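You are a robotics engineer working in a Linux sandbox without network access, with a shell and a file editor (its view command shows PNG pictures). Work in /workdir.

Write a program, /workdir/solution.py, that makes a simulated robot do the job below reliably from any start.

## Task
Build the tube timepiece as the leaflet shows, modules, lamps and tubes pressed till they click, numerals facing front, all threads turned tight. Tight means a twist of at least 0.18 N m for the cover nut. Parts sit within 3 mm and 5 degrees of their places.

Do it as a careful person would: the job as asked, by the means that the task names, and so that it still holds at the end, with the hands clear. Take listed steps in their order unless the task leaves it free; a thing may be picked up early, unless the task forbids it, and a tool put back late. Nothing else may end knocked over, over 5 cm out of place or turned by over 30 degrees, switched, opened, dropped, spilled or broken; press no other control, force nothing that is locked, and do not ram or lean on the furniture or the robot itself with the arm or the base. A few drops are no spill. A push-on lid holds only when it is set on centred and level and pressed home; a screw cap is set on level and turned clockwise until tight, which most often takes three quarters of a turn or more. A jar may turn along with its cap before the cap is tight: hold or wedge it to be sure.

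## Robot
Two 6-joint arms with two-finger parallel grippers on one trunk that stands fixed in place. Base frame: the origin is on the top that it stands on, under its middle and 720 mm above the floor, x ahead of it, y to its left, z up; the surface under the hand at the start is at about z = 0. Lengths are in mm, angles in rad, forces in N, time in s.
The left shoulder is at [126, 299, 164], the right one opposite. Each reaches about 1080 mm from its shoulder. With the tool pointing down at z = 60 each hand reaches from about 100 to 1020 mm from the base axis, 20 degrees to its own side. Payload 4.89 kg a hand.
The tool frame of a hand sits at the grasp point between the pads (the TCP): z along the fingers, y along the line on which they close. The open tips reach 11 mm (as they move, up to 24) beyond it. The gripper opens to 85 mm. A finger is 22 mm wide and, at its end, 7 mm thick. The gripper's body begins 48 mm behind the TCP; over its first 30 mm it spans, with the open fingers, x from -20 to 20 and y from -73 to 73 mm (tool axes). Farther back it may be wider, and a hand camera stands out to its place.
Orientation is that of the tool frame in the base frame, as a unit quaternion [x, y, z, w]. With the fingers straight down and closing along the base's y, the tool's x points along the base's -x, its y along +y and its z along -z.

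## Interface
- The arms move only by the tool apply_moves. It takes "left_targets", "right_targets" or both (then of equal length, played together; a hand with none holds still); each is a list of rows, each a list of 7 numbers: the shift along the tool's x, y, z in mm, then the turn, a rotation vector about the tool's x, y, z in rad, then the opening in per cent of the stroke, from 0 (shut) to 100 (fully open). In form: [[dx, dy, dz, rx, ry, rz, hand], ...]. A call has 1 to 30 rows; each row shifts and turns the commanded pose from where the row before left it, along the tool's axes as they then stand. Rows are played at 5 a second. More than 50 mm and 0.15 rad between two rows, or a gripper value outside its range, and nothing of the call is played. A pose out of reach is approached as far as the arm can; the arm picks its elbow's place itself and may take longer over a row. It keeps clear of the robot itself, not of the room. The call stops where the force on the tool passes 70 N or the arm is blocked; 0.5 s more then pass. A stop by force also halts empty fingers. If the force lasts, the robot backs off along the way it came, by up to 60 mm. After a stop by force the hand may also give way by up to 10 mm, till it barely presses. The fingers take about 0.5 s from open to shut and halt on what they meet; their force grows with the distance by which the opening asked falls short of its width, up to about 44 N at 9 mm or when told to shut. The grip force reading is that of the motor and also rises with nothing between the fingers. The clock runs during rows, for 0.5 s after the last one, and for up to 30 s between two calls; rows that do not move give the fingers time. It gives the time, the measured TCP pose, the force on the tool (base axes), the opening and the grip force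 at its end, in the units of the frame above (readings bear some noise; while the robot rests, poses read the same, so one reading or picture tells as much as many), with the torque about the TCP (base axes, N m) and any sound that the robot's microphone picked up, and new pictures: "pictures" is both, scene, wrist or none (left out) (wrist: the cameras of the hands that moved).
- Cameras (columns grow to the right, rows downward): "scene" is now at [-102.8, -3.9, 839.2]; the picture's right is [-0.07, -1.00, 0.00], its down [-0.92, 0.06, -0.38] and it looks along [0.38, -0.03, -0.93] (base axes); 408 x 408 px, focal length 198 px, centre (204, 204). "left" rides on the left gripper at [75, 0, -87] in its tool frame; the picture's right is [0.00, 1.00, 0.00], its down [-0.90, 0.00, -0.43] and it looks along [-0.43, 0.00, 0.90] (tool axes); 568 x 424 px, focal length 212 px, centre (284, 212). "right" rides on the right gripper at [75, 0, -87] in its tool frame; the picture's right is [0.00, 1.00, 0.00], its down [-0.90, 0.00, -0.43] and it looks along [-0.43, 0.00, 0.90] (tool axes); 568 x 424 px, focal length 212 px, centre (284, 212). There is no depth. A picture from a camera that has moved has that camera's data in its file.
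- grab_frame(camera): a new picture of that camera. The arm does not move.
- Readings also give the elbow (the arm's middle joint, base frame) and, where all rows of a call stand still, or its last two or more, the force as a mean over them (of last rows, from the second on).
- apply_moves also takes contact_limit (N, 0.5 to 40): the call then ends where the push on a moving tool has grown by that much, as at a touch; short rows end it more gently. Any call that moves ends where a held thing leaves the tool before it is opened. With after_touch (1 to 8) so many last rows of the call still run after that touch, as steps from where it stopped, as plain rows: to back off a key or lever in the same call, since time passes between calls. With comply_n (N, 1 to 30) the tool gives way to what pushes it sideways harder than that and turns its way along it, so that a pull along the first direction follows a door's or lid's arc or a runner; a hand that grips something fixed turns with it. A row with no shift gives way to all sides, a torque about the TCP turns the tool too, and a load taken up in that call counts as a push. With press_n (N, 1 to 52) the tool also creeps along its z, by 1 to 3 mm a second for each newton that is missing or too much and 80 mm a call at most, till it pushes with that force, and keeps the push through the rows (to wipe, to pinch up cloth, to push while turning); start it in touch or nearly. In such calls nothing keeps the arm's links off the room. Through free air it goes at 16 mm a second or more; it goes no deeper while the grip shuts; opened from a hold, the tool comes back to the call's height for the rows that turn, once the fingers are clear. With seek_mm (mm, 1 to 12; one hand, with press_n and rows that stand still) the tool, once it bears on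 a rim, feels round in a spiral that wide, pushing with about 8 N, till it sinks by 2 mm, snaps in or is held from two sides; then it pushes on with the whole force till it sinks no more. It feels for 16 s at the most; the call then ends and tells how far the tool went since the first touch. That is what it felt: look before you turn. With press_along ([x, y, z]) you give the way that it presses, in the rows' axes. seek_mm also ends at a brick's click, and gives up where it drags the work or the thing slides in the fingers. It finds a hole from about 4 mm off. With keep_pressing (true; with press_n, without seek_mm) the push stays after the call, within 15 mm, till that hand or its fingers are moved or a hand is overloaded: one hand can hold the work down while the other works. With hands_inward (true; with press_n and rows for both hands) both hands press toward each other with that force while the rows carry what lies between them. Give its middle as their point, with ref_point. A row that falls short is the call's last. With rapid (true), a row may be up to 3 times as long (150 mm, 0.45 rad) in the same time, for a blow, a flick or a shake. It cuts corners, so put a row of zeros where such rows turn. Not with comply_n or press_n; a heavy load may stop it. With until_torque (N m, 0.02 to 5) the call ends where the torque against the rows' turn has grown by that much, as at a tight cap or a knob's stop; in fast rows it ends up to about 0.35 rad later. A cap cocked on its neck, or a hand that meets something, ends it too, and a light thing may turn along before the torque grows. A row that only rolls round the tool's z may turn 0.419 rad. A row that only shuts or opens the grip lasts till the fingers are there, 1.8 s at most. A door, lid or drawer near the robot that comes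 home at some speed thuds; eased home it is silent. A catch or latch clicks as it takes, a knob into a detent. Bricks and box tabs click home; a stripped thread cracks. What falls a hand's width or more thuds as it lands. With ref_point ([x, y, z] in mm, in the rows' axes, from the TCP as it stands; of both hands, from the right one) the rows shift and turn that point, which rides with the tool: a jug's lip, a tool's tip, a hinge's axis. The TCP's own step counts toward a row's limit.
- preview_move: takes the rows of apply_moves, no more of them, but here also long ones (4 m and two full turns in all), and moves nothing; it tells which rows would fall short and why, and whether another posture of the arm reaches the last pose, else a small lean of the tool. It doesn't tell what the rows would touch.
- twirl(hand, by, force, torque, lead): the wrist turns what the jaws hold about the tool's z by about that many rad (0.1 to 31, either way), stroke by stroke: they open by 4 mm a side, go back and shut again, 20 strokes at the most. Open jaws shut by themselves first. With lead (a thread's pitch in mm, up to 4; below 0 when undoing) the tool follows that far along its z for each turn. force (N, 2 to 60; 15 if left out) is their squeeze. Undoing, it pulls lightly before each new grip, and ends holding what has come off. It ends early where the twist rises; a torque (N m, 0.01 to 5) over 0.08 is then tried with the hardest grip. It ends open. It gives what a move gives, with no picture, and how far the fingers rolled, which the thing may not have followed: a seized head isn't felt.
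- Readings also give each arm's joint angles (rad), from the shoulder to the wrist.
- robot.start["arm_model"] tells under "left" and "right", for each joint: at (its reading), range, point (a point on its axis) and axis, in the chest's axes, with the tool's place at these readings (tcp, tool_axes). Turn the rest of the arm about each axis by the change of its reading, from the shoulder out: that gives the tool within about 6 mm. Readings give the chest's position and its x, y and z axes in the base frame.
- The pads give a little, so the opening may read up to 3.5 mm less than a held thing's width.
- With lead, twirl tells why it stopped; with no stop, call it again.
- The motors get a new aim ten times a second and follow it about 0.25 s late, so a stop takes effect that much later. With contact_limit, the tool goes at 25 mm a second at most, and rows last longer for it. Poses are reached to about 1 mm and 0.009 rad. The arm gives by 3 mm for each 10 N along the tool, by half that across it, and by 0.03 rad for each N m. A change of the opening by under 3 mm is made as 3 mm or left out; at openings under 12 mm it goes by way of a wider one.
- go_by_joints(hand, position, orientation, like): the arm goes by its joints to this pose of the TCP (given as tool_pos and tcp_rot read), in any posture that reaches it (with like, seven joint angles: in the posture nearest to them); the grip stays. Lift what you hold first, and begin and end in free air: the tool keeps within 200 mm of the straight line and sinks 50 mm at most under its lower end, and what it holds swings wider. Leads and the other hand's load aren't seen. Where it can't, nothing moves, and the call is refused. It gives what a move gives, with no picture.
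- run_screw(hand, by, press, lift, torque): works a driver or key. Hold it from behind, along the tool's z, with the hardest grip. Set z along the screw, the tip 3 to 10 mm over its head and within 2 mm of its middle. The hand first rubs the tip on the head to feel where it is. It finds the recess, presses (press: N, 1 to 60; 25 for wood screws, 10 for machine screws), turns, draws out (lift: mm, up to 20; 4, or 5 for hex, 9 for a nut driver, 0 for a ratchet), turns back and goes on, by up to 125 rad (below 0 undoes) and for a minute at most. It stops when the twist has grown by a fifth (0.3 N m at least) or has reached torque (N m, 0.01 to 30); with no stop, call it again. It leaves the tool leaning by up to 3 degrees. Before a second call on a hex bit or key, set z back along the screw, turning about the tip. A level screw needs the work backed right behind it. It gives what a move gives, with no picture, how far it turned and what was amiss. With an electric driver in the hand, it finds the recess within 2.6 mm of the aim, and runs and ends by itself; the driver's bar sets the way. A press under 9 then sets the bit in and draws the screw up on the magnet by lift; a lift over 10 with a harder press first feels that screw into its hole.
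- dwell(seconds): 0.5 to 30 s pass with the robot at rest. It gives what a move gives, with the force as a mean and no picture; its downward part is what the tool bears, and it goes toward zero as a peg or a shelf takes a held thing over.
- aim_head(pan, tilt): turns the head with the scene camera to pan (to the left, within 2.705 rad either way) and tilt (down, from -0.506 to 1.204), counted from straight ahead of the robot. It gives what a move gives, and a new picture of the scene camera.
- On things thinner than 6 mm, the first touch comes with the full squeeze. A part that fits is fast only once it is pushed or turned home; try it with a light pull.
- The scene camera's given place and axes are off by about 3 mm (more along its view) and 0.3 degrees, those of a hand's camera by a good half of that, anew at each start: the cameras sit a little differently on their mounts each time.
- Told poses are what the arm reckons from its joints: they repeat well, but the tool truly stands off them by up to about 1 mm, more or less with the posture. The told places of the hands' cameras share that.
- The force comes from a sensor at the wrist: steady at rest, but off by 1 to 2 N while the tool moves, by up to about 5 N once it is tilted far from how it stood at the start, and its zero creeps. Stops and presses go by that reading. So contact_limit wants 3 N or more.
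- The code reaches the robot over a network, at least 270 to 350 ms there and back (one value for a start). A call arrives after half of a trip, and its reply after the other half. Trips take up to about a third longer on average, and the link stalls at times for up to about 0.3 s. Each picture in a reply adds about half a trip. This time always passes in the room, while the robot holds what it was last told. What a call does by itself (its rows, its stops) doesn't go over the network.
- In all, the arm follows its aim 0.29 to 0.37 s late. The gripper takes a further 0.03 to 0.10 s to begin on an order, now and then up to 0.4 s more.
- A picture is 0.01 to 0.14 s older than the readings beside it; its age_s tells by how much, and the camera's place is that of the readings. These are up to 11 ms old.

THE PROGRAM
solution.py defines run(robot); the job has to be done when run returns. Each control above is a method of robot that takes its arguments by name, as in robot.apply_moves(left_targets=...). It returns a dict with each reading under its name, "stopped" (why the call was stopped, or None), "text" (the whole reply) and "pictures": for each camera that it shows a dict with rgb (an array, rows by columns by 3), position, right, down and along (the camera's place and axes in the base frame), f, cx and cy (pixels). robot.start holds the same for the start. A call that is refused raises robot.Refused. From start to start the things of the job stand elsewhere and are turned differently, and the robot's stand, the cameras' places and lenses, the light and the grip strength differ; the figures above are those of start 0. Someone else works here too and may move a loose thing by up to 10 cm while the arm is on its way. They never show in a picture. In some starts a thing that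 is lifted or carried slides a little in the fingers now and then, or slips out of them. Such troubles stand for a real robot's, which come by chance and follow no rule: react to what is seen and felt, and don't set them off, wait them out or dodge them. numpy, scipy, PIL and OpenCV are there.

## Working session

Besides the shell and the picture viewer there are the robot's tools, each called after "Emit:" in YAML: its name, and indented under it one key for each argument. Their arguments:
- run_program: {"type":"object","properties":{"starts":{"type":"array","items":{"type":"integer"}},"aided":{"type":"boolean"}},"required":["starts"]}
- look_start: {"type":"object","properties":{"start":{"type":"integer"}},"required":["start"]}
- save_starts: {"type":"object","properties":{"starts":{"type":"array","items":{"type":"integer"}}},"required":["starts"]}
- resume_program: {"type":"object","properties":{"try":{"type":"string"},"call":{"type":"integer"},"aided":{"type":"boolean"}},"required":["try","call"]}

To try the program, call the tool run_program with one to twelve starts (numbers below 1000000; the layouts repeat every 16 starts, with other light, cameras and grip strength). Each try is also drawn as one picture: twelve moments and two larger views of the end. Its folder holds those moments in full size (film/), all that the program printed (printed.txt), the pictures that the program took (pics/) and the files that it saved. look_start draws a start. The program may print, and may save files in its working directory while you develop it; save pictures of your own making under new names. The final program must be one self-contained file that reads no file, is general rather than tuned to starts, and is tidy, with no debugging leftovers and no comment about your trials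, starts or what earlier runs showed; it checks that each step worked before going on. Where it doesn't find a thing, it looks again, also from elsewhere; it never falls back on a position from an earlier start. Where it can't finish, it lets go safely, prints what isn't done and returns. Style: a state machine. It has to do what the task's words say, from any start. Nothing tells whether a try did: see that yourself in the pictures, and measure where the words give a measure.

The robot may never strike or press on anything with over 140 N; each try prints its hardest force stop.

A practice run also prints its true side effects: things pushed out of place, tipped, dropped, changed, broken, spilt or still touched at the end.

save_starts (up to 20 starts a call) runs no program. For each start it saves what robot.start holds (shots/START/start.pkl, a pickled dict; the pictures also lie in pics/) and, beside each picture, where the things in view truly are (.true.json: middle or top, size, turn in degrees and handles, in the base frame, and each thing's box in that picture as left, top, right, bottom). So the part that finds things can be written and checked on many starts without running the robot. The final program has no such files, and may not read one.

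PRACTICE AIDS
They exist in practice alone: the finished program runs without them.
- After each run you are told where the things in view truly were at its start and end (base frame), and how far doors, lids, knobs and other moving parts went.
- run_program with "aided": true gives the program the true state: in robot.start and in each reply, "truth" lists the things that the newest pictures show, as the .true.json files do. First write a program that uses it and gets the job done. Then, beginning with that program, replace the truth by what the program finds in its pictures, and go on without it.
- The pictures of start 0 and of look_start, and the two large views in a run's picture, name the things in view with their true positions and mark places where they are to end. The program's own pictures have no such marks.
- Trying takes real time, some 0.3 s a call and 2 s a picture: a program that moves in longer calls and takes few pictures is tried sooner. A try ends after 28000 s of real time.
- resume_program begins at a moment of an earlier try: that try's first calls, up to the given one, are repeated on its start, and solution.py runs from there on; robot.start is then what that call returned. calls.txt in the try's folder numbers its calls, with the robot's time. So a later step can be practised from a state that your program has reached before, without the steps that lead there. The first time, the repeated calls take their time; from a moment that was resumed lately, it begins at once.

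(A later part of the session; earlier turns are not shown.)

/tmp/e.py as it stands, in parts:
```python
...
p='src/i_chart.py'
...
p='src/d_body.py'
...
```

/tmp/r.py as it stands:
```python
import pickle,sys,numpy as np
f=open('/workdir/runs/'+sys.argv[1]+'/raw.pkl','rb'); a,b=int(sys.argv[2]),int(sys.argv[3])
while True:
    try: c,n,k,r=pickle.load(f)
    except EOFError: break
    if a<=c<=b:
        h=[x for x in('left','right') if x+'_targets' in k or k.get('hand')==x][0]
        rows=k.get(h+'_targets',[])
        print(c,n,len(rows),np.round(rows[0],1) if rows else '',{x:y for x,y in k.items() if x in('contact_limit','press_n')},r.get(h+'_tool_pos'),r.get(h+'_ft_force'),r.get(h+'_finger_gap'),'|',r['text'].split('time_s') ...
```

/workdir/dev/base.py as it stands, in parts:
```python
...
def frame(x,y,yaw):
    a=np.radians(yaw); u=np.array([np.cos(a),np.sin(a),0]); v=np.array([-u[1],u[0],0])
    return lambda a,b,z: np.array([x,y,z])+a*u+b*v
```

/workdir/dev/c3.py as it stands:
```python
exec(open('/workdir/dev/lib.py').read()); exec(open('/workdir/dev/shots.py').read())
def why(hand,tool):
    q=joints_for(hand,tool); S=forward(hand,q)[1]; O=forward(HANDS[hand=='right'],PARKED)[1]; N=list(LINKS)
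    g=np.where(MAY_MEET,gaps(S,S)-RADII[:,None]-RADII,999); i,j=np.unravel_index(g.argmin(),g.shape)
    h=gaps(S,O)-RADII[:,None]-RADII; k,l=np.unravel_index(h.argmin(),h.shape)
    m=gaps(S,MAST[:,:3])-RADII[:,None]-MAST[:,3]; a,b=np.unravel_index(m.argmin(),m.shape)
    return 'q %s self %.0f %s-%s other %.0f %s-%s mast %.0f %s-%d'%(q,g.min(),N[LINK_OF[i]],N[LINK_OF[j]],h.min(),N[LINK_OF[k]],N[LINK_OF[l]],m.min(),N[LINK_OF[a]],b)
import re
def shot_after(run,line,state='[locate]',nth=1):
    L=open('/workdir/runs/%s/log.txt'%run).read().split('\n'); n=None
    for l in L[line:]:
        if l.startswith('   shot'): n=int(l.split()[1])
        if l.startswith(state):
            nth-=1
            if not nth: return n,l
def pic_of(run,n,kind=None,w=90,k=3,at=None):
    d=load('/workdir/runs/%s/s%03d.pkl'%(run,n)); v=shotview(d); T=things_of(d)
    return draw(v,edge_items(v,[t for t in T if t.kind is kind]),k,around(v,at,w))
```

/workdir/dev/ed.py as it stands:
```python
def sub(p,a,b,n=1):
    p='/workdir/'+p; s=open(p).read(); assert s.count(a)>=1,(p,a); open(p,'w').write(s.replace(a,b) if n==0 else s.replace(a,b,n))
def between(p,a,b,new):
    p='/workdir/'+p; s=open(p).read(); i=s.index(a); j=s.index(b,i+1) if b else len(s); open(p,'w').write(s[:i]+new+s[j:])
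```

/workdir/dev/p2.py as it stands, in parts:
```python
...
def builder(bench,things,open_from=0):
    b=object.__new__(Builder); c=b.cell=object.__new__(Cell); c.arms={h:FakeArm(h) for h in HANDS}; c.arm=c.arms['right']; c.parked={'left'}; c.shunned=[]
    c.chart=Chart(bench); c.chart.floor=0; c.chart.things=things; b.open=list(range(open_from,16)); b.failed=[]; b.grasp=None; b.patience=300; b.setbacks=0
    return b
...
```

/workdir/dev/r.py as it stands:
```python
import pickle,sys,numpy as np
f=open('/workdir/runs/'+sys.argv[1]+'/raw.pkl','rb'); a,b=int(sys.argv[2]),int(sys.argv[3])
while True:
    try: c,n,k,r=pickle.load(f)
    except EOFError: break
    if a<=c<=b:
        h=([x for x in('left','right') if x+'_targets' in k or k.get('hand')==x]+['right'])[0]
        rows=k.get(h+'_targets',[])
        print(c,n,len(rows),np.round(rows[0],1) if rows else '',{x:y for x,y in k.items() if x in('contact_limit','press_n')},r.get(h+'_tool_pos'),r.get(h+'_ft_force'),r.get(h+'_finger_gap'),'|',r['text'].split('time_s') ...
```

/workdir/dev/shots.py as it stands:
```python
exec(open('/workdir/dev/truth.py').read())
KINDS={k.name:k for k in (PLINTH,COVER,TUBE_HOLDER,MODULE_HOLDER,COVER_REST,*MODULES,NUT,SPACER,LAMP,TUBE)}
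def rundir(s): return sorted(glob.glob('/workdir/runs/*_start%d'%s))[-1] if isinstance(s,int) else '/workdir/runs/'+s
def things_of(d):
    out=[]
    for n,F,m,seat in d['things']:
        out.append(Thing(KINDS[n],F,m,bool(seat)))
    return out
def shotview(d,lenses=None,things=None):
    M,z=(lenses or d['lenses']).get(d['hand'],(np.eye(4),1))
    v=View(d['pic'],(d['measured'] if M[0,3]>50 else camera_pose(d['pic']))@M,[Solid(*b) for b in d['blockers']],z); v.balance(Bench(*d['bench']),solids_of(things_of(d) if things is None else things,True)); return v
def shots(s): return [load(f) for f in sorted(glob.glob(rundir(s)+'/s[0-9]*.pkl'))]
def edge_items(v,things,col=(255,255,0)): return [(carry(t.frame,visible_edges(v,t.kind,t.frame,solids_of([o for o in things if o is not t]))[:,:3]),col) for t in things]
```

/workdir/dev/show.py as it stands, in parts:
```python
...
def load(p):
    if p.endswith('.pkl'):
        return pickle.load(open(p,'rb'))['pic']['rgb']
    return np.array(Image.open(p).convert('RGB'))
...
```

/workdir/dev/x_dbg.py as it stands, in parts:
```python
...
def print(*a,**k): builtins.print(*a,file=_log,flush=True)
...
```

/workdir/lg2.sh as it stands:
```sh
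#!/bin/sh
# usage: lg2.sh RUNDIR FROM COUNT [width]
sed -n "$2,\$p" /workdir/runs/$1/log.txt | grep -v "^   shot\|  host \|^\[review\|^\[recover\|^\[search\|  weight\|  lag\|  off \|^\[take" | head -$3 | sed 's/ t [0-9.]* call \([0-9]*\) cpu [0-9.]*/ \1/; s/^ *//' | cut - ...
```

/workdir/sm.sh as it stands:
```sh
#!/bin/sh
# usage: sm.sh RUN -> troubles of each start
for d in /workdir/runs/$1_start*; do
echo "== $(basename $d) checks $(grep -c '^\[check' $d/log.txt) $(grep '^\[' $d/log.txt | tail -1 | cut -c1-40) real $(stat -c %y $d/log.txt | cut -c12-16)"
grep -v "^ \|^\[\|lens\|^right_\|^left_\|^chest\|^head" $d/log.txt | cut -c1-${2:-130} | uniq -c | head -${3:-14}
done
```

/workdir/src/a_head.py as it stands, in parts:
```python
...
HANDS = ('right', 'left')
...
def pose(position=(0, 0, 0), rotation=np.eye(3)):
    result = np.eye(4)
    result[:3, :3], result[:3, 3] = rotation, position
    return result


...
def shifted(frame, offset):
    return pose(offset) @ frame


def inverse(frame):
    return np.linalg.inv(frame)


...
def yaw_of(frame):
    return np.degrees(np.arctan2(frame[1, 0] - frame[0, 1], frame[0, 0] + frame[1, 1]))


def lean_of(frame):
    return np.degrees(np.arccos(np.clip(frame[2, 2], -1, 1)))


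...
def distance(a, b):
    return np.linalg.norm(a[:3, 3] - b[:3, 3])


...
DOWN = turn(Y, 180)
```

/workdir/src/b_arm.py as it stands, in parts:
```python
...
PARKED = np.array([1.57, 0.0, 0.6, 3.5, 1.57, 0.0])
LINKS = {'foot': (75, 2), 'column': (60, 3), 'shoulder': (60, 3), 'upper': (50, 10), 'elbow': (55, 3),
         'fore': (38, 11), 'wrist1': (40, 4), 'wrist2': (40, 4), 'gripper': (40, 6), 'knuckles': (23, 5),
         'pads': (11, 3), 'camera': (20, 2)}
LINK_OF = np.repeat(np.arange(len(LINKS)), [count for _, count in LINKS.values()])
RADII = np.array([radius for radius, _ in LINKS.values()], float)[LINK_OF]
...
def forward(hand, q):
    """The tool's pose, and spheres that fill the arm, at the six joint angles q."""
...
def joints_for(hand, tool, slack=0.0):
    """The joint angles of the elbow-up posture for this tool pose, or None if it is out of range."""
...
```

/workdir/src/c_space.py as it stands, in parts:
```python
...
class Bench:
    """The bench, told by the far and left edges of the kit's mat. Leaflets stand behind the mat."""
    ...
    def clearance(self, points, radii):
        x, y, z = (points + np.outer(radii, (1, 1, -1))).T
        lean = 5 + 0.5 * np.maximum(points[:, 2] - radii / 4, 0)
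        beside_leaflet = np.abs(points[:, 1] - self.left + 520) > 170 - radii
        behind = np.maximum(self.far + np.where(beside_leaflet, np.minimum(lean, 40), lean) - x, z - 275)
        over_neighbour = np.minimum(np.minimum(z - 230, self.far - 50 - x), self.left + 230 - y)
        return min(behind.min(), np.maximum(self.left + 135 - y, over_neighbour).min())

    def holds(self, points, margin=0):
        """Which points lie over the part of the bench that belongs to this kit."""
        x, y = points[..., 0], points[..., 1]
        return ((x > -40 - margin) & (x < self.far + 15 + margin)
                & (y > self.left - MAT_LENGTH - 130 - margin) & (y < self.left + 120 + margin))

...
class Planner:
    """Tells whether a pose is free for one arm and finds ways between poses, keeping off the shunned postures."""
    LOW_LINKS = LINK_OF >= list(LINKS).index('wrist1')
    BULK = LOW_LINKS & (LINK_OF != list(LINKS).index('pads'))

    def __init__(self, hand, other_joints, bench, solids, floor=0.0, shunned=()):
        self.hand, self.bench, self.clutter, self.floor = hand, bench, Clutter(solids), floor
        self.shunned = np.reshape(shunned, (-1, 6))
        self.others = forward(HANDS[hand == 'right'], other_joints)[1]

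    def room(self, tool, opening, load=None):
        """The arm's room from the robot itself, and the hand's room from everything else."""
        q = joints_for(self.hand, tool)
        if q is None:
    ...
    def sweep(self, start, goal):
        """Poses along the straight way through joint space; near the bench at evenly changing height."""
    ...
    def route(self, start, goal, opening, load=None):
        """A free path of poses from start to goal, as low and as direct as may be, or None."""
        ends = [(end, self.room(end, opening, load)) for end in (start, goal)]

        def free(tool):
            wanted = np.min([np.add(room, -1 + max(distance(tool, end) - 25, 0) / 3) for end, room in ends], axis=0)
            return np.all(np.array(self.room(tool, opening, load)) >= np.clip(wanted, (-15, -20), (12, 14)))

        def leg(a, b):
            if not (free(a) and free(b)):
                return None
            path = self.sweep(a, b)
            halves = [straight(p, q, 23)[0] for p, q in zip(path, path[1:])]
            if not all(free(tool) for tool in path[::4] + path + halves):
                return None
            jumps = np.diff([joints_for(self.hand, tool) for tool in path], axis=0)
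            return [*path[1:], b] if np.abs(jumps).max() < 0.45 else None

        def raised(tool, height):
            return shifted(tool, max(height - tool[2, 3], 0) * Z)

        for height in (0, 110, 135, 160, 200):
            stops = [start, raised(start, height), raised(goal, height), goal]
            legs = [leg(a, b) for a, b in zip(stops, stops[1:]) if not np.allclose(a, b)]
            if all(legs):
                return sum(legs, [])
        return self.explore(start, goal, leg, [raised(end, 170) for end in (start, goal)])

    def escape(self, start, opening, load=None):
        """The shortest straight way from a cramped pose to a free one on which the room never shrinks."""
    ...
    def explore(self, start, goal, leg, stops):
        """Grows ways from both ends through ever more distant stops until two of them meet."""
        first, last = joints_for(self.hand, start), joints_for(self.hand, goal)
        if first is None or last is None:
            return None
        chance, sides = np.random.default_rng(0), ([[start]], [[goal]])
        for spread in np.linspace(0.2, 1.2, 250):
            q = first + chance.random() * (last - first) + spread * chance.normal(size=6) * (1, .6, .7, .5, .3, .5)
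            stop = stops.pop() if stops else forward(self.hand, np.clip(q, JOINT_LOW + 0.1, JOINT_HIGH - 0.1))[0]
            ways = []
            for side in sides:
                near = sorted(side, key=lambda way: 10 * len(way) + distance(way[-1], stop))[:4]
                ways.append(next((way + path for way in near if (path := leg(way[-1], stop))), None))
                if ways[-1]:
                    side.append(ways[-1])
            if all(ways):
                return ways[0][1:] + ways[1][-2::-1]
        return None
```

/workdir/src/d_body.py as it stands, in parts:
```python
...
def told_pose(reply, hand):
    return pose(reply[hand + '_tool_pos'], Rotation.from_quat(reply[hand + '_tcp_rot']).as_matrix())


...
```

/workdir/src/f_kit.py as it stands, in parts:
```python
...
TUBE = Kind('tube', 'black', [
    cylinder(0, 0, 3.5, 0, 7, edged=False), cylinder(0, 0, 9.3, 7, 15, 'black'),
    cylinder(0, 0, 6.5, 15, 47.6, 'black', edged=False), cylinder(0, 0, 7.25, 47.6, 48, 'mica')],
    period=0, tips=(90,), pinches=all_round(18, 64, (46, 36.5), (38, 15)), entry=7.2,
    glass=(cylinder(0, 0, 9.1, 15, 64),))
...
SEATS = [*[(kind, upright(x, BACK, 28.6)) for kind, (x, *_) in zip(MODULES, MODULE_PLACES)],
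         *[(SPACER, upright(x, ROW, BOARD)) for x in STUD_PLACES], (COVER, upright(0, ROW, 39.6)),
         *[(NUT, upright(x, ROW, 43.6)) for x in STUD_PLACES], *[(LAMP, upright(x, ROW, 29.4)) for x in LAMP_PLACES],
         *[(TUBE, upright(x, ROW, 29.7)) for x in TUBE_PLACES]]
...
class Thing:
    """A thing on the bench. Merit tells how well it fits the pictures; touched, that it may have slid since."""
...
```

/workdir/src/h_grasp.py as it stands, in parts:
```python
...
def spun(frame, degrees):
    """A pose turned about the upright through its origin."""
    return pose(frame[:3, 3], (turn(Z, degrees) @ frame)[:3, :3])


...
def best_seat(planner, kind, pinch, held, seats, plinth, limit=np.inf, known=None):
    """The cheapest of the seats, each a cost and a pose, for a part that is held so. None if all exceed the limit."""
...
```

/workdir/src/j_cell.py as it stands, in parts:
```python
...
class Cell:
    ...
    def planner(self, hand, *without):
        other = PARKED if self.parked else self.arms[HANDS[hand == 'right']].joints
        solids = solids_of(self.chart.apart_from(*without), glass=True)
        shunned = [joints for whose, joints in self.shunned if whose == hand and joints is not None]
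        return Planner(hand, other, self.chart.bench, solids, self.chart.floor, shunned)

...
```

```bash
cd /workdir; ./sm.sh 052 130 10; cat runs/052_start112/log.txt | cut -c1-200 | tail -22
```

```text
== 052_start100 checks 16 [stand_up] t 1695.2 call 898 cpu 0.3  real 04:59
== 052_start102 checks 16 [stand_up] t 2265.4 call 1159 cpu 1.4  real 05:07
      4 align: the tube does not go in
== 052_start104 checks 16 [stand_up] t 1692.7 call 833 cpu 0.3  real 04:59
      1 the nut is no longer where it was
== 052_start106 checks 15 [stand_up] t 2266.6 call 1108 cpu 0.3  real 05:09
      1 Not done: tube
== 052_start108 checks 16 [stand_up] t 1596.5 call 781 cpu 0.9  real 04:56
== 052_start109 checks 16 [stand_up] t 2292.3 call 1189 cpu 0.1  real 05:11
      1 the lamp is no longer where it was
      1 the nut is no longer where it was
      1 screw: the nut does not get tight
      1 align: the nut does not show in the fingers
      1 the tube is no longer where it was
      1 take: the nut does not come free
      1 the lamp is no longer where it was
      1 fetch: the nut is not as it was
      1 the tube is no longer where it was
      1 take: the nut does not come free
== 052_start111 checks 16 [stand_up] t 1557.5 call 778 cpu 0.2  real 04:56
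== 052_start112 checks 0 [stand_up] t 11.6 call 18 cpu 0.0  real 04:28
     15 prepare: the left arm cannot stand up
      1 Not done: supply module, controller module, timekeeper module, spacer, spacer, cover, nut, nut, lamp, lamp, tube, tube, tube, tube
== 052_start114 checks 16 [stand_up] t 1678.0 call 810 cpu 1.3  real 04:57
== 052_start96 checks 16 [stand_up] t 1563.5 call 773 cpu 0.9  real 04:57
== 052_start97 checks 16 [stand_up] t 1535.6 call 770 cpu 1.3  real 04:56
== 052_start98 checks 16 [stand_up] t 1629.8 call 780 cpu 1.2  real 04:57
      balk left no route [ -74.05  237.75 1171.43] [ 1.57 -0.    0.6   3.5   1.57  0.  ] [ 46. 112.]
[prepare] t 11.6 call 14 cpu 5.7 
prepare: the left arm cannot stand up
[recover] t 11.6 call 14 cpu 0.0 
      balk left no route [ -74.05  237.75 1171.43] [ 1.57 -0.    0.6   3.5   1.57  0.  ] [ 46. 112.]
[prepare] t 11.6 call 15 cpu 5.5 
prepare: the left arm cannot stand up
[recover] t 11.6 call 15 cpu 0.0 
      balk left no route [ -74.05  237.75 1171.43] [ 1.57 -0.    0.6   3.5   1.57  0.  ] [ 46. 112.]
[prepare] t 11.6 call 16 cpu 5.0 
prepare: the left arm cannot stand up
[recover] t 11.6 call 16 cpu 0.0 
      balk left no route [ -74.05  237.75 1171.43] [ 1.57 -0.    0.6   3.5   1.57  0.  ] [ 46. 112.]
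[prepare] t 11.6 call 17 cpu 5.0 
prepare: the left arm cannot stand up
[recover] t 11.6 call 17 cpu 0.0 
      balk left no route [ -74.05  237.75 1171.43] [ 1.57 -0.    0.6   3.5   1.57  0.  ] [ 46. 112.]
[prepare] t 11.6 call 18 cpu 4.9 
prepare: the left arm cannot stand up
[recover] t 11.6 call 18 cpu 0.0 
[stand_up] t 11.6 call 18 cpu 0.0 
Not done: supply module, controller module, timekeeper module, spacer, spacer, cover, nut, nut, lamp, lamp, tube, tube, tube, tube, tube, tube
```

```bash
cd /workdir; head -12 runs/052_start112/log.txt | cut -c1-160; python3 dev/r.py 052_start112 1 5 200; ls runs/052_start112 runs/052_start112/pics | head -30; sed -n 78,96p src/c_space.py
```

```text
      balk left no route [ -74.05  237.75 1171.43] [ 1.57 -0.    0.6   3.5   1.57  0.  ] [ 46. 112.]
[prepare] t 11.6 call 4 cpu 5.8 
prepare: the left arm cannot stand up
[recover] t 11.6 call 4 cpu 0.0 
      balk left no route [ -74.05  237.75 1171.43] [ 1.57 -0.    0.6   3.5   1.57  0.  ] [ 46. 112.]
[prepare] t 11.6 call 5 cpu 5.3 
prepare: the left arm cannot stand up
[recover] t 11.6 call 5 cpu 0.0 
      balk left no route [ -74.05  237.75 1171.43] [ 1.57 -0.    0.6   3.5   1.57  0.  ] [ 46. 112.]
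[prepare] t 11.6 call 6 cpu 5.3 
prepare: the left arm cannot stand up
[recover] t 11.6 call 6 cpu 0.0 
1 aim_head 0  {} [473.6, 28.8, 253.5] [0.0, 0.0, 0.0] 85.3 | 
2 preview_move 20 [ -6.   18.1 -23.3  -0.   -0.1  -0.  100. ] {} None None None | every row is in reach
3 apply_moves 30 [ -6.   18.1 -23.3  -0.   -0.1  -0.  100. ] {} [113.3, -3.3, 1093.8] [1.3, -1.7, 3.8] 85.3 | 
4 apply_moves 9 [-26.3  22.4 -14.   -0.1  -0.1   0.  100. ] {} [-74.0, -238.3, 1171.0] [1.3, 0.9, 4.8] 85.3 | 
5 aim_head 0  {} [-73.9, -237.8, 1171.0] [1.0, 1.2, 4.4] 85.3 | 
runs/052_start112:
calls.txt
film
film.png
log.txt
pics
printed.txt
raw.pkl
solution.py
states.pkl

runs/052_start112/pics:
000_left.json
000_left.png
000_right.json
000_right.png
000_scene.json
000_scene.png
001_scene.json
001_scene.png
006_scene.json
006_scene.png
007_scene.json
007_scene.png
008_scene.json
008_scene.png
009_scene.json
009_scene.png
010_scene.json
010_scene.png
        z = beyond[..., 2]
        return (np.hypot(np.maximum(side, 0), np.maximum(z, 0)) + np.minimum(np.maximum(side, z), 0)).min(0)


MAT_DEPTH, MAT_LENGTH = 218, 900


@dataclass
class Bench:
    """The bench, told by the far and left edges of the kit's mat. Leaflets stand behind the mat."""
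    far: float
    left: float

    def clearance(self, points, radii):
        x, y, z = (points + np.outer(radii, (1, 1, -1))).T
        lean = 5 + 0.5 * np.maximum(points[:, 2] - radii / 4, 0)
        beside_leaflet = np.abs(points[:, 1] - self.left + 520) > 170 - radii
        behind = np.maximum(self.far + np.where(beside_leaflet, np.minimum(lean, 40), lean) - x, z - 275)
        over_neighbour = np.minimum(np.minimum(z - 230, self.far - 50 - x), self.left + 230 - y)
```

Emit:
save_starts:
  starts: [112,96]

```text
shots/112: start.pkl, pics/000_scene.true.json, pics/000_right.true.json, pics/000_left.true.json
shots/96: start.pkl, pics/000_scene.true.json, pics/000_right.true.json, pics/000_left.true.json
```

```bash
cd /workdir; cat > dev/t3.py <<'E'
exec(open('/workdir/dev/c3.py').read())
S=load('/workdir/shots/112/start.pkl')
f=open('/workdir/runs/052_start112/states.pkl','rb'); pickle.load(f); c,n,pl=pickle.load(f)
import re; print(re.findall(r"'far': ([\d.]+), 'left': ([\d.]+)",str(pl)))
for s in (112,96):
    S=load('/workdir/shots/%d/start.pkl'%s)
    for h in HANDS: print(s,h,S[h+'_tool_pos'],S[h+'_joint angles'],joints_for(h,told_pose(S,h)))
S=load('/workdir/shots/112/start.pkl')
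far,left=map(float,re.findall(r"'far': ([\d.]+), 'left': ([\d.]+)",str(pl))[0])
P=Planner('left',PARKED,Bench(far,left),[],75); T=told_pose(S,'left'); print(P.room(T,85)); E_=P.escape(T,85); print([ (t[:3,3].round(),np.round(P.room(t,85))) for t in E_])
E
python3 dev/t3.py; ls shots | tr '\n' ' '
```

```text
[('442.0', '472.0')]
112 right [473.6, 28.9, 253.6] [0.606, 0.265, 0.0, 1.506, 1.773, 1.571, 0.604] [0.6  0.27 1.51 1.77 1.57 0.6 ]
112 left [462.5, 501.0, 255.2] [-0.531, -0.227, 0.0, 2.005, 1.778, 1.571, -0.531] [-0.53 -0.23  2.01  1.78  1.57 -0.53]
96 right [474.8, 7.7, 264.4] [0.574, 0.225, 0.0, 1.529, 1.756, 1.571, 0.574] [0.57 0.23 1.53 1.76 1.57 0.58]
96 left [357.4, 507.2, 253.9] [-0.735, -0.52, 0.0, 2.187, 1.667, 1.569, -0.733] [-0.73 -0.52  2.19  1.67  1.57 -0.73]
(np.float64(54.376599299283015), np.float64(7.199999999999818))
[]
0 1 10 11 112 12 13 14 15 2 3 4 5 6 7 8 9 96 
```

View /workdir/runs/052_start112/pics/006_scene.png

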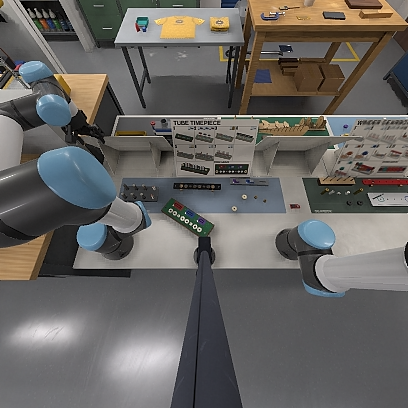

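```bash
cd /workdir; cat >> dev/t3.py <<'E'
G=forward('left',PARKED)[0]
for t in P.sweep(T,G)[:14]:
    q=joints_for('left',t); s=forward('left',q)[1]; c=[P.bench.clearance(s[i:i+1],RADII[i:i+1]) for i in range(len(s))]; i=np.argmin(c)
    print(t[:3,3].round(),np.round(P.room(t,85)),list(LINKS)[LINK_OF[i]],s[i].round())
E
python3 dev/t3.py | tail -14; cat dev/p4.py | head -5 | cut -c1-200; grep -ln "PARKED" dev/*.py
```

```text
[462. 501. 255.] [54.  7.] knuckles [463. 476. 305.]
[484. 491. 274.] [ 54. -14.] pads [485. 509. 264.]
[505. 478. 293.] [54. -4.] pads [505. 461. 282.]
[524. 463. 313.] [54. 16.] pads [524. 446. 302.]
[543. 446. 335.] [54. 35.] wrist1 [342. 532. 542.]
[559. 427. 357.] [54. 48.] wrist1 [350. 519. 553.]
[574. 407. 381.] [54. 61.] wrist1 [358. 506. 564.]
[587. 384. 405.] [54. 76.] wrist1 [364. 491. 575.]
[598. 361. 430.] [54. 90.] wrist1 [369. 477. 586.]
[606. 335. 456.] [ 54. 105.] wrist1 [373. 462. 597.]
[612. 309. 482.] [ 54. 112.] foot [ 60. 420.   0.]
[615. 282. 509.] [ 54. 112.] foot [ 60. 420.   0.]
[616. 255. 536.] [ 54. 112.] foot [ 60. 420.   0.]
[614. 227. 564.] [ 54. 112.] foot [ 60. 420.   0.]
exec(open('/workdir/dev/p2.py').read().split("if __name__")[0])
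for s in map(int,sys.argv[1:]):
    things=true_things(s); b=builder(Bench(*BENCH[s]),things)
    print('==',s)
    for _ in range(24):
dev/c3.py
dev/c4.py
dev/c6.py
dev/e17.py
dev/e18.py
dev/e32.py
dev/k1.py
dev/p1.py
dev/p2.py
dev/t3.py
dev/t7.py
dev/v6.py
dev/v9.py
dev/x_rig.py
```

Emit:
save_starts:
  starts: [200,201,202,203,204,205,206,207,208,209,210,211,212,213,214,215,216,217,218,219]

```text
shots/200: start.pkl, pics/000_scene.true.json, pics/000_right.true.json, pics/000_left.true.json
shots/201: start.pkl, pics/000_scene.true.json, pics/000_right.true.json, pics/000_left.true.json
shots/202: start.pkl, pics/000_scene.true.json, pics/000_right.true.json, pics/000_left.true.json
shots/203: start.pkl, pics/000_scene.true.json, pics/000_right.true.json, pics/000_left.true.json
shots/204: start.pkl, pics/000_scene.true.json, pics/000_right.true.json, pics/000_left.true.json
shots/205: start.pkl, pics/000_scene.true.json, pics/000_right.true.json, pics/000_left.true.json
shots/206: start.pkl, pics/000_scene.true.json, pics/000_right.true.json, pics/000_left.true.json
shots/207: start.pkl, pics/000_scene.true.json, pics/000_right.true.json, pics/000_left.true.json
shots/208: start.pkl, pics/000_scene.true.json, pics/000_right.true.json, pics/000_left.true.json
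shots/209: start.pkl, pics/000_scene.true.json, pics/000_right.true.json, pics/000_left.true.json
shots/210: start.pkl, pics/000_scene.true.json, pics/000_right.true.json, pics/000_left.true.json
shots/211: start.pkl, pics/000_scene.true.json, pics/000_right.true.json, pics/000_left.true.json
shots/212: start.pkl, pics/000_scene.true.json, pics/000_right.true.json, pics/000_left.true.json
shots/213: start.pkl, pics/000_scene.true.json, pics/000_right.true.json, pics/000_left.true.json
shots/214: start.pkl, pics/000_scene.true.json, pics/000_right.true.json, pics/000_left.true.json
shots/215: start.pkl, pics/000_scene.true.json, pics/000_right.true.json, pics/000_left.true.json
shots/216: start.pkl, pics/000_scene.true.json, pics/000_right.true.json, pics/000_left.true.json
shots/217: start.pkl, pics/000_scene.true.json, pics/000_right.true.json, pics/000_left.true.json
shots/218: start.pkl, pics/000_scene.true.json, pics/000_right.true.json, pics/000_left.true.json
shots/219: start.pkl, pics/000_scene.true.json, pics/000_right.true.json, pics/000_left.true.json
```

Emit:
save_starts:
  starts: [220,221,222,223,224,225,226,227,228,229,230,231,232,233,234,235,236,237,238,239]

```text
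shots/220: start.pkl, pics/000_scene.true.json, pics/000_right.true.json, pics/000_left.true.json
shots/221: start.pkl, pics/000_scene.true.json, pics/000_right.true.json, pics/000_left.true.json
shots/222: start.pkl, pics/000_scene.true.json, pics/000_right.true.json, pics/000_left.true.json
shots/223: start.pkl, pics/000_scene.true.json, pics/000_right.true.json, pics/000_left.true.json
shots/224: start.pkl, pics/000_scene.true.json, pics/000_right.true.json, pics/000_left.true.json
shots/225: start.pkl, pics/000_scene.true.json, pics/000_right.true.json, pics/000_left.true.json
shots/226: start.pkl, pics/000_scene.true.json, pics/000_right.true.json, pics/000_left.true.json
shots/227: start.pkl, pics/000_scene.true.json, pics/000_right.true.json, pics/000_left.true.json
shots/228: start.pkl, pics/000_scene.true.json, pics/000_right.true.json, pics/000_left.true.json
shots/229: start.pkl, pics/000_scene.true.json, pics/000_right.true.json, pics/000_left.true.json
shots/230: start.pkl, pics/000_scene.true.json, pics/000_right.true.json, pics/000_left.true.json
shots/231: start.pkl, pics/000_scene.true.json, pics/000_right.true.json, pics/000_left.true.json
shots/232: start.pkl, pics/000_scene.true.json, pics/000_right.true.json, pics/000_left.true.json
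shots/233: start.pkl, pics/000_scene.true.json, pics/000_right.true.json, pics/000_left.true.json
shots/234: start.pkl, pics/000_scene.true.json, pics/000_right.true.json, pics/000_left.true.json
shots/235: start.pkl, pics/000_scene.true.json, pics/000_right.true.json, pics/000_left.true.json
shots/236: start.pkl, pics/000_scene.true.json, pics/000_right.true.json, pics/000_left.true.json
shots/237: start.pkl, pics/000_scene.true.json, pics/000_right.true.json, pics/000_left.true.json
shots/238: start.pkl, pics/000_scene.true.json, pics/000_right.true.json, pics/000_left.true.json
shots/239: start.pkl, pics/000_scene.true.json, pics/000_right.true.json, pics/000_left.true.json
```

```bash
cd /workdir; python3 - <<'E'
exec(open('dev/ed.py').read())
sub('src/c_space.py','for height in (0, 110, 135, 160, 200):','for height in (0, 110, 135, 160, 200, 330):')
sub('src/c_space.py','''        chance, sides = np.random.default_rng(0), ([[start]], [[goal]])
''','''        chance, sides = self.CHANCE, ([[start]], [[goal]])
''')
sub('src/c_space.py','''    BULK = LOW_LINKS & (LINK_OF != list(LINKS).index('pads'))
''','''    BULK = LOW_LINKS & (LINK_OF != list(LINKS).index('pads'))
    CHANCE = np.random.default_rng(0)
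''')
E
cat > dev/t4.py <<'E'
exec(open('/workdir/dev/c3.py').read())
for s in list(range(16))+[96,112]+list(range(200,240)):
    S=load('/workdir/shots/%d/start.pkl'%s)
    print(s%16,s,BENCH[s%16],S['right_tool_pos'],S['left_tool_pos'],'yaw %.0f %.0f'%tuple(yaw_of(told_pose(S,h)@DOWN) for h in HANDS))
E
python3 dev/t4.py | sort -n | awk '{ $1=""; print}' | head -60
```

```text
 0 (440, 470) [467.7, 82.7, 264.7] [440.0, 474.8, 335.0] yaw 0 0
 112 (440, 470) [473.6, 28.9, 253.6] [462.5, 501.0, 255.2] yaw 0 0
 208 (440, 470) [472.1, 47.2, 290.1] [428.9, 506.3, 270.0] yaw 0 0
 224 (440, 470) [473.9, 32.9, 245.9] [331.9, 452.2, 328.1] yaw 0 0
 96 (440, 470) [474.8, 7.7, 264.4] [357.4, 507.2, 253.9] yaw -0 0
 1 (438, 424) [554.0, -89.3, 316.1] [574.7, 534.9, 263.9] yaw 0 0
 209 (438, 424) [555.3, -77.1, 301.8] [514.8, 484.9, 351.8] yaw -0 0
 225 (438, 424) [549.8, -111.5, 265.9] [470.1, 305.4, 333.1] yaw 0 0
 2 (438, 676) [386.1, 41.1, 342.8] [204.5, 788.3, 354.1] yaw 0 0
 210 (438, 676) [473.5, 34.7, 301.6] [205.4, 784.4, 328.7] yaw 0 0
 226 (438, 676) [469.8, 70.4, 269.3] [203.6, 795.8, 329.3] yaw -0 0
 211 (440, 520) [474.5, 5.8, 334.0] [353.1, 486.2, 304.7] yaw 0 -0
 227 (440, 520) [384.2, 57.3, 341.9] [367.8, 509.6, 315.4] yaw 0 -0
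 3 (440, 520) [473.3, 37.4, 310.8] [163.1, 676.9, 251.6] yaw 0 -0
 212 (438, 470) [474.6, 15.2, 281.2] [540.0, 490.3, 260.4] yaw 0 -0
 228 (438, 470) [473.9, 26.9, 297.2] [599.3, 520.8, 312.3] yaw 0 0
 4 (438, 470) [557.8, -61.2, 322.0] [372.1, 419.4, 270.3] yaw 0 -0
 213 (438, 470) [533.9, -172.1, 294.6] [497.1, 260.0, 322.6] yaw 0 0
 229 (438, 470) [538.0, -158.2, 257.4] [575.4, 295.2, 353.3] yaw 0 0
 5 (438, 470) [468.1, -76.9, 352.7] [635.4, 317.0, 274.4] yaw 0 0
 214 (390, 474) [475.0, 18.2, 299.3] [307.3, 787.3, 383.7] yaw 0 -0
 230 (390, 474) [468.0, 80.3, 337.7] [407.0, 455.4, 265.0] yaw 0 0
 6 (390, 474) [474.3, 18.8, 291.6] [308.0, 784.5, 361.6] yaw 0 0
 215 (438, 472) [387.2, 28.4, 340.6] [410.8, 382.0, 255.9] yaw -0 0
 231 (438, 472) [475.1, -1.9, 333.0] [417.2, 490.1, 314.3] yaw 0 0
 7 (438, 472) [474.4, 14.0, 268.2] [381.7, 411.3, 262.8] yaw 0 0
 200 (385, 424) [474.8, 0.6, 296.2] [491.2, 431.8, 285.6] yaw 0 0
 216 (385, 424) [474.2, -14.3, 297.4] [430.8, 482.5, 279.3] yaw -0 -0
 232 (385, 424) [558.8, -55.0, 292.2] [379.5, 413.5, 267.5] yaw 0 -0
 8 (385, 424) [450.4, -470.0, 321.8] [467.0, 492.3, 294.7] yaw -0 0
 201 (440, 472) [631.4, -147.0, 268.2] [582.5, 435.5, 251.4] yaw 0 0
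 217 (440, 472) [537.4, -162.4, 264.3] [545.8, 383.5, 301.5] yaw -0 0
 233 (440, 472) [605.6, -162.2, 288.7] [539.2, 350.8, 284.8] yaw 0 0
 9 (440, 472) [535.6, -167.4, 325.4] [534.0, 357.7, 264.4] yaw 0 0
 10 (390, 922) [387.4, 32.2, 321.7] [350.4, 892.1, 284.9] yaw 0 -0
 202 (390, 922) [383.4, 60.3, 351.5] [350.3, 889.3, 342.7] yaw 0 0
 218 (390, 922) [474.7, 13.5, 260.0] [348.4, 907.8, 249.4] yaw 0 0
 234 (390, 922) [383.8, 61.4, 283.0] [351.0, 887.6, 264.9] yaw 0 0
 11 (438, 470) [388.5, 17.1, 329.3] [407.6, 534.8, 307.2] yaw 0 0
 203 (438, 470) [468.6, 73.9, 271.8] [316.8, 462.9, 249.1] yaw 0 0
 219 (438, 470) [561.2, -6.8, 320.0] [358.3, 431.4, 291.6] yaw 0 0
 235 (438, 470) [561.3, -12.7, 317.8] [430.6, 546.2, 315.9] yaw 0 0
 12 (440, 472) [552.9, 95.7, 248.7] [335.0, 450.8, 280.4] yaw 0 -0
 204 (440, 472) [474.0, 1.0, 339.1] [443.7, 456.6, 343.9] yaw 0 0
 220 (440, 472) [388.2, 19.7, 351.7] [438.4, 553.4, 323.8] yaw 0 0
 236 (440, 472) [470.2, 64.9, 271.8] [465.5, 535.8, 258.7] yaw 0 -0
 13 (440, 472) [472.9, 42.0, 302.4] [425.4, 533.7, 351.6] yaw 0 0
 205 (440, 472) [474.2, 16.8, 256.2] [409.8, 501.2, 337.5] yaw 0 0
 221 (440, 472) [560.7, -26.6, 257.7] [356.4, 433.5, 296.2] yaw 0 0
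 237 (440, 472) [472.9, 41.1, 305.9] [418.1, 494.1, 313.0] yaw 0 0
 14 (440, 472) [473.9, 24.0, 296.2] [427.5, 552.8, 256.0] yaw 0 0
 206 (440, 472) [470.8, 60.4, 273.5] [491.9, 512.0, 289.7] yaw 0 0
 222 (440, 472) [473.8, 24.5, 303.5] [467.2, 458.5, 327.4] yaw 0 0
 238 (440, 472) [475.0, -4.5, 294.9] [407.6, 483.3, 354.5] yaw -0 0
 15 (390, 422) [471.9, -51.2, 277.4] [553.6, 450.6, 299.0] yaw 0 -0
 207 (390, 422) [474.8, -11.2, 272.0] [475.7, 438.7, 256.8] yaw 0 -0
 223 (390, 422) [557.9, -56.1, 341.3] [440.0, 398.8, 288.5] yaw 0 0
 239 (390, 422) [473.0, -41.5, 253.7] [569.1, 415.3, 286.5] yaw 0 -0
```

```bash
cd /workdir; cat > dev/t5.py <<'E'
exec(open('/workdir/dev/c3.py').read())
import time
from multiprocessing import Pool
def one(a):
    s,k=a; rng=np.random.default_rng(s*100+k); S=load('/workdir/shots/%d/start.pkl'%s); out=[]
    T={h:pose((*np.add(S[h+'_tool_pos'][:2],rng.normal(size=2)*15*(k>0)),rng.choice([rng.uniform(243,290),rng.uniform(243,355)]) if k else S[h+'_tool_pos'][2]),told_pose(S,h)[:3,:3]) for h in HANDS}
    B=Bench(*np.add(BENCH[s%16],rng.uniform(-5,5,2)))
    for h in HANDS:
        o=PARKED if h!=HANDS[0] else joints_for(HANDS[1],T[HANDS[1]])
        if o is None: continue
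        P=Planner(h,o,B,[],75); t0=time.time(); e=P.escape(T[h],85); r=P.route([T[h],*e][-1],forward(h,PARKED)[0],85)
        if r is None or time.time()-t0>3: out.append((s,k,h,T[h][:3,3].round(),np.round(P.room(T[h],85)),len(e),r is not None,round(time.time()-t0,1)))
    return out
if __name__=='__main__':
    A=[(s,k) for s in list(range(16))+[96,112]+list(range(200,240)) for k in range(10)]
    with Pool(2) as p:
        for o in p.map(one,A,5):
            for x in o: print(*x)
    print(len(A))
E
time python3 dev/t5.py | tail -30
```

```text
6 1 left [284. 802. 278.] [  54. -172.] 9 True 4.2
6 2 left [303. 795. 267.] [  54. -164.] 9 False 6.2
6 4 left [296. 811. 354.] [  54. -178.] 9 True 3.5
6 6 left [319. 763. 276.] [  54. -132.] 7 False 4.6
6 7 left [338. 781. 243.] [  54. -153.] 9 True 4.2
6 8 left [325. 773. 354.] [  54. -140.] 7 False 4.2
6 9 left [307. 788. 270.] [  54. -155.] 9 True 3.3
13 2 left [446. 535. 250.] [54.  3.] 0 False 4.5
112 0 left [462. 501. 255.] [54.  7.] 0 False 4.7
112 4 left [461. 477. 256.] [54.  8.] 0 False 4.9
214 1 left [323. 766. 333.] [  54. -136.] 8 True 5.0
214 2 left [297. 788. 334.] [  54. -159.] 9 True 3.3
214 3 left [294. 776. 289.] [  54. -146.] 9 True 3.6
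214 4 left [316. 777. 268.] [  54. -148.] 9 True 3.5
214 7 left [310. 801. 243.] [  54. -166.] 9 False 5.0
214 8 left [300. 774. 243.] [  54. -140.] 7 False 4.5
230 0 left [407. 455. 265.] [54. 13.] 0 True 4.1
230 3 left [412. 480. 258.] [54.  4.] 0 False 4.5
580
real	3m0.408s
user	5m55.625s
sys	0m0.616s
```

```bash
cd /workdir; n=$(grep -n "^\[check" runs/052_start106/log.txt | tail -1 | cut -d: -f1); ./lg2.sh 052_start106 $n 400 120 | grep -v "TRUE\|^load\|^miss\|^hover" | head -50
```

```text
[check] 801 
[locate] 801 tube [247.77 814.32   7.  ] y-115 t0 m0.00
mark 0.53 at -79
[read_tube] 805 tube [247.83 813.8    7.  ] y-79 t0 m0.00
[plan] 805 left seat 11 cost 75 lean 6/6 open 31
balk left refused [100.47 233.14  91.38] [ 0.67 -1.01  2.75  1.83  1.62 -2.61] [ 1. -2.]
[plan] 809 left seat 11 cost 75 lean 6/6 open 31
[plan_detour] 809 left seat None cost 0 lean 0/0 open 31
peck 0 touch 0.9 height 0.9 [-0.1  0.2  0.7] [] [ 0.06 -0.17]
[locate] 831 tube [200.54 836.37   6.31] y-115 t0 m0.00
mark 1.56 at 241
[read_tube] 835 tube [200.48 836.53   7.  ] y-118 t0 m0.00
[plan] 835 left seat None cost 0 lean 0/0 open 31
[plan_detour] 835 left seat None cost 0 lean 0/0 open 31
peck 0 touch 0.5 height 0.5 [-0.3  0.   0.6] [] [ 0.69 -0.28]
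[locate] 863 tube [200.04 836.48   6.58] y-115 t0 m0.00
mark 1.57 at -112
[read_tube] 867 tube [200.91 836.12   7.  ] y-112 t0 m0.00
[plan] 867 left seat None cost 0 lean 0/0 open 31
[plan_detour] 867 left seat None cost 0 lean 0/0 open 31
peck 0 touch 0.5 height 0.5 [0.  0.1 0.5] [] [ 0.09 -0.12]
[locate] 892 tube [200.32 836.49   6.51] y-115 t0 m0.00
mark 1.56 at -115
[read_tube] 896 tube [200.52 836.14   7.  ] y-115 t0 m0.00
[plan] 896 left seat None cost 0 lean 0/0 open 31
[plan_detour] 896 left seat None cost 0 lean 0/0 open 31
peck 0 touch 0.8 height 0.8 [0.  0.2 0.4] [] [-0.19 -0.3 ]
[locate] 918 tube [200.28 836.52   6.43] y-115 t0 m0.00
mark 1.55 at -115
[read_tube] 922 tube [200.65 835.96   7.  ] y-115 t0 m0.00
[plan] 922 left seat None cost 0 lean 0/0 open 31
[plan_detour] 922 left seat None cost 0 lean 0/0 open 31
peck 0 touch 0.9 height 0.9 [0.  0.8 1. ] [] [0.11 0.1 ]
[locate] 944 tube [200.25 836.37   6.36] y-115 t0 m0.00
mark 1.59 at -115
[read_tube] 948 tube [200.76 835.98   7.  ] y-115 t0 m0.00
[plan] 948 left seat None cost 0 lean 0/0 open 31
[plan_detour] 948 left seat None cost 0 lean 0/0 open 31
peck 0 touch 0.7 height 0.7 [0.2 0.4 0.8] [] [0.68 0.32]
[locate] 972 tube [200.31 836.09   6.35] y-115 t0 m0.00
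mark 1.54 at -115
[read_tube] 976 tube [201.23 836.13   7.  ] y-115 t0 m0.00
[plan] 976 left seat None cost 0 lean 0/0 open 31
[plan_detour] 976 left seat None cost 0 lean 0/0 open 31
peck 0 touch 0.4 height 0.4 [-0.6  0.1  1.1] [] [ 0.17 -0.27]
[locate] 998 tube [200.19 836.6    6.65] y-115 t0 m0.00
mark 1.60 at -115
[read_tube] 1002 tube [200.47 836.14   7.  ] y-115 t0 m0.00
[plan] 1002 left seat None cost 0 lean 0/0 open 31
[plan_detour] 1002 left seat None cost 0 lean 0/0 open 31
```

```bash
cd /workdir; grep "^\[plan\|miss\|^\[check\|peck\|board\|balk" runs/052_start106/log.txt | sed 's/ t [0-9.]* call \([0-9]*\) cpu [0-9.]*/ \1/; s/^ *//' | awk '/^miss/{m=$0; next} {if(m){print m; m=""}; print}' | grep -v "^\[check" | cut -c1-110 | head -64
```

```text
[plan] 71 right seat 0 cost 23 lean 6/6 open 46
miss 0.20 [173.51 243.74  -0.05] 7.30
peck 0 touch 5.9 height 3.3 [-1.  -5.5 16.9] [] [0.26 0.01]
[plan] 108 right seat 1 cost 40 lean 12/12 open 33
miss 0.39 [173.55 243.72  -0.24] 7.25
peck 0 touch 7.7 height 5.7 [-1.6 -5.1 15.4] [] [ 0.28 -0.16]
board 10 height 1.5 [-2.3 -4.3 10.8] []
board 20 height 1.1 [-2.6 -6.5 18.3] []
board 30 height 0.8 [-4.7 -9.3 29.4] []
board 40 height 0.3 [ -7.9 -11.7  39.6] []
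board 50 height -2.2 [ -8.7 -14.6  46.1] ['snap']
[press_board] 144 
[plan] 157 left seat 2 cost 26 lean 0/0 open 32
miss 0.47 [161.87 252.52  -0.11] 5.53
peck 0 touch 6.6 height 6.3 [-5.5  1.2 16.3] [] [ 0.28 -0.4 ]
miss 0.31 [161.75 252.7    0.09] 5.57
peck 1 touch 7.2 height 4.5 [-5.6  1.4 16.2] [] [0.17 0.19]
[plan] 218 left seat 4 cost 150 lean 36/36 open 26
miss 0.31 [162.18 253.68   0.03] 5.75
peck 0 touch 0.5 height 0.5 [ 0.8 -0.5  1.8] [] [0.52 0.6 ]
[plan] 257 left seat 3 cost 52 lean 12/12 open 26
miss 0.28 [162.65 252.92   0.13] 5.92
peck 0 touch 0.1 height 0.1 [ 0.2 -0.4  1.2] [] [0.45 0.04]
[plan] 293 left seat 5 cost 34 lean 6/6 open 51
miss 0.13 [162.51 253.53  -0.07] 5.86
peck 0 touch -0.5 height -0.5 [-0.1  0.2  1.3] [] [ 0.59 -0.14]
[plan] 335 left seat 7 cost 35 lean 0/0 open 39
miss 0.38 [162.68 254.14   0.31] 5.95
peck 0 touch 8.2 height 8.2 [0.1 0.4 1.2] [] [-3.27 -2.63]
miss 0.29 [162.55 254.13   0.03] 5.96
peck 1 touch 6.7 height 6.7 [-1.3  1.2  3.8] [] [0.01 0.22]
[plan] 426 left seat 15 cost 35 lean 0/0 open 39
[plan_detour] 426 right seat None cost 74 lean 12/12 open 39
balk right refused [202.13 467.49 146.25] [ 1.22  1.11  0.38  1.54  1.42 -2.09] [13. 91.]
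balk right no route [180. 445.  83.] [ 1.23  1.18  0.38  1.44  1.4  -2.18] [-5. 45.]
[plan_detour] 430 right seat None cost 70 lean 12/12 open 39
balk right refused [180. 445.  83.] [ 1.22  1.11  0.53  1.57  1.37 -1.92] [-3. 44.]
[plan_detour] 431 right seat None cost 92 lean 6/6 open 39
balk right refused [180. 445.  83.] [ 1.25  1.12  0.51  1.57  1.48 -2.15] [-4. 45.]
[plan_detour] 432 right seat None cost 93 lean 6/6 open 39
balk right refused [180. 445.  83.] [ 1.25  1.09  0.57  1.63  1.47 -1.89] [-9. 45.]
[plan_detour] 433 right seat None cost 94 lean 6/6 open 39
balk right refused [180. 445.  83.] [ 1.26  1.15  0.44  1.51  1.5  -2.41] [-3. 45.]
[plan_detour] 434 left seat None cost 99 lean 28/28 open 39
[plan] 464 right seat 6 cost 31 lean 0/0 open 39
miss 0.44 [163.41 256.15  -0.26] 4.65
peck 0 touch 9.0 height 9.0 [-0.2  0.2  0.6] [] [ 2.23 -3.19]
miss 0.59 [163.45 256.2   -0.14] 4.70
peck 1 touch 6.0 height 5.9 [-0.2 -3.   6.3] [] [-0.27  0.55]
[plan] 566 left seat 9 cost 17 lean 0/0 open 25
miss 0.50 [163.22 255.88  -0.19] 4.43
peck 0 touch 2.3 height 2.3 [0.6 0.6 1.3] [] [-0.    0.25]
[plan] 602 left seat 8 cost 27 lean 6/6 open 25
miss 0.24 [163.33 255.78  -0.5 ] 4.29
peck 0 touch 3.3 height 3.3 [-0.2 -0.1 -0.3] [] [-0.18  0.11]
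[plan] 631 left seat 15 cost 6 lean 0/0 open 31
miss 0.10 [162.54 256.31   0.04] 4.21
peck 0 touch 1.7 height 1.7 [0.  0.2 1.3] [] [ 0.37 -0.  ]
[plan] 665 left seat 14 cost 5 lean 0/0 open 31
miss 0.27 [162.65 256.69   0.12] 4.25
peck 0 touch 3.0 height 3.0 [-0.3  0.2  0.8] [] [-0.27 -0.37]
[plan] 700 left seat 13 cost 12 lean 0/0 open 31
miss 0.35 [162.82 256.4    0.3 ] 4.15
peck 0 touch 1.6 height 1.6 [0.  0.6 0.8] [] [ 0.31 -0.17]
```

```bash
cd /workdir; python3 dev/r.py 052_start106 806 809 330 | grep preview; grep "^\[plan" runs/052_start106/log.txt | sed -n 22,26p | cut -c1-100; cat > dev/t6.py <<'E'
exec(open('/workdir/dev/p2.py').read().split("if __name__")[0])
D=load(sorted(glob.glob('/workdir/runs/052_start106/s[0-9]*.pkl'))[-1]); T=things_of(D)
def trial(dx,dy,dyaw):
    out=[]
    for filled in ((),(10,),(11,)):
        b=builder(Bench(*D['bench']),things_of(D),10); c=b.chart; pl=c.plinth
        ch=shifted(spun(pl.frame,dyaw),np.array([dx,dy,0.]))@inverse(pl.frame)
        for t in c.things:
            if t.seated or t is pl: t.frame=ch@t.frame
        c.things=[t for t in c.things if not(t.kind is TUBE and t.seated and min(distance(t.frame,pl.frame@SEATS[s][1]) for s in (10,11))<5)]
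        c.things+=[Thing(TUBE,pl.frame@SEATS[s][1],1,True) for s in filled]
        for seat in {10,11}-set(filled):
            row=[]
            for h in HANDS:
                P=b.cell.planner(h); th=Thing(TUBE,pose()); ways=sorted((cost+best_seat(P,TUBE,p,held,[(0,pl.frame@SEATS[seat][1])],pl.frame)[0],lean_of(inverse(held)@DOWN)) for cost,p,held in holds(th) if p.firm and cost<50)
                row.append('%s %.0f(l%.0f) n%d'%(h[0],*ways[0],sum(w[0]<np.inf for w in ways)))
            out.append('%d|%s: %s'%(seat,filled,' '.join(row)))
    print((dx,dy,dyaw),'; '.join(out))
trial(0,0,0); trial(11,-12,3); trial(-10,10,0)
E
python3 dev/t6.py
```

```text
806 preview_move 21 [-2.6  0.  -0.4  0.   0.  -0.1 36.5] {} None None None | every row is in reach
809 preview_move 27 [  1.7  -0.2 -23.    0.   -0.    0.   36.5] {} None None None | left hand would fall short: row 26, 27 (row 26: the arm would meet the robot's body; short by 0.0 mm and 0.087 rad; no clear posture reaches the last pose from here; it does with the tool turned by [0.244, -0.087, 0.035] rad about the base axes)
[plan] t 1649.5 call 771 cpu 0.9 left seat 12 cost 49 lean 0/0 open 31
[plan] t 1723.3 call 805 cpu 1.4 left seat 11 cost 75 lean 6/6 open 31
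[plan] t 1731.5 call 809 cpu 2.2 left seat 11 cost 75 lean 6/6 open 31
[plan_detour] t 1731.5 call 809 cpu 6.1 left seat None cost 0 lean 0/0 open 31
[plan] t 1779.9 call 835 cpu 2.3 left seat None cost 0 lean 0/0 open 31
(0, 0, 0) 10|(): r 1(l0) n131 l 31(l12) n31; 11|(): r 1(l0) n84 l 37(l12) n15; 11|(10,): r 1(l0) n18 l 75(l6) n1; 10|(11,): r 1(l0) n18 l 88(l6) n1
(11, -12, 3) 10|(): r 1(l0) n138 l 19(l6) n51; 11|(): r 1(l0) n87 l 26(l0) n24; 11|(10,): r 1(l0) n18 l 26(l0) n4; 10|(11,): r 1(l0) n18 l 26(l0) n4
(-10, 10, 0) 10|(): r 4(l0) n123 l 44(l20) n19; 11|(): r 2(l0) n83 l 45(l20) n10; 11|(10,): r 2(l0) n18 l inf(l0) n0; 10|(11,): r 4(l0) n18 l inf(l0) n0
```

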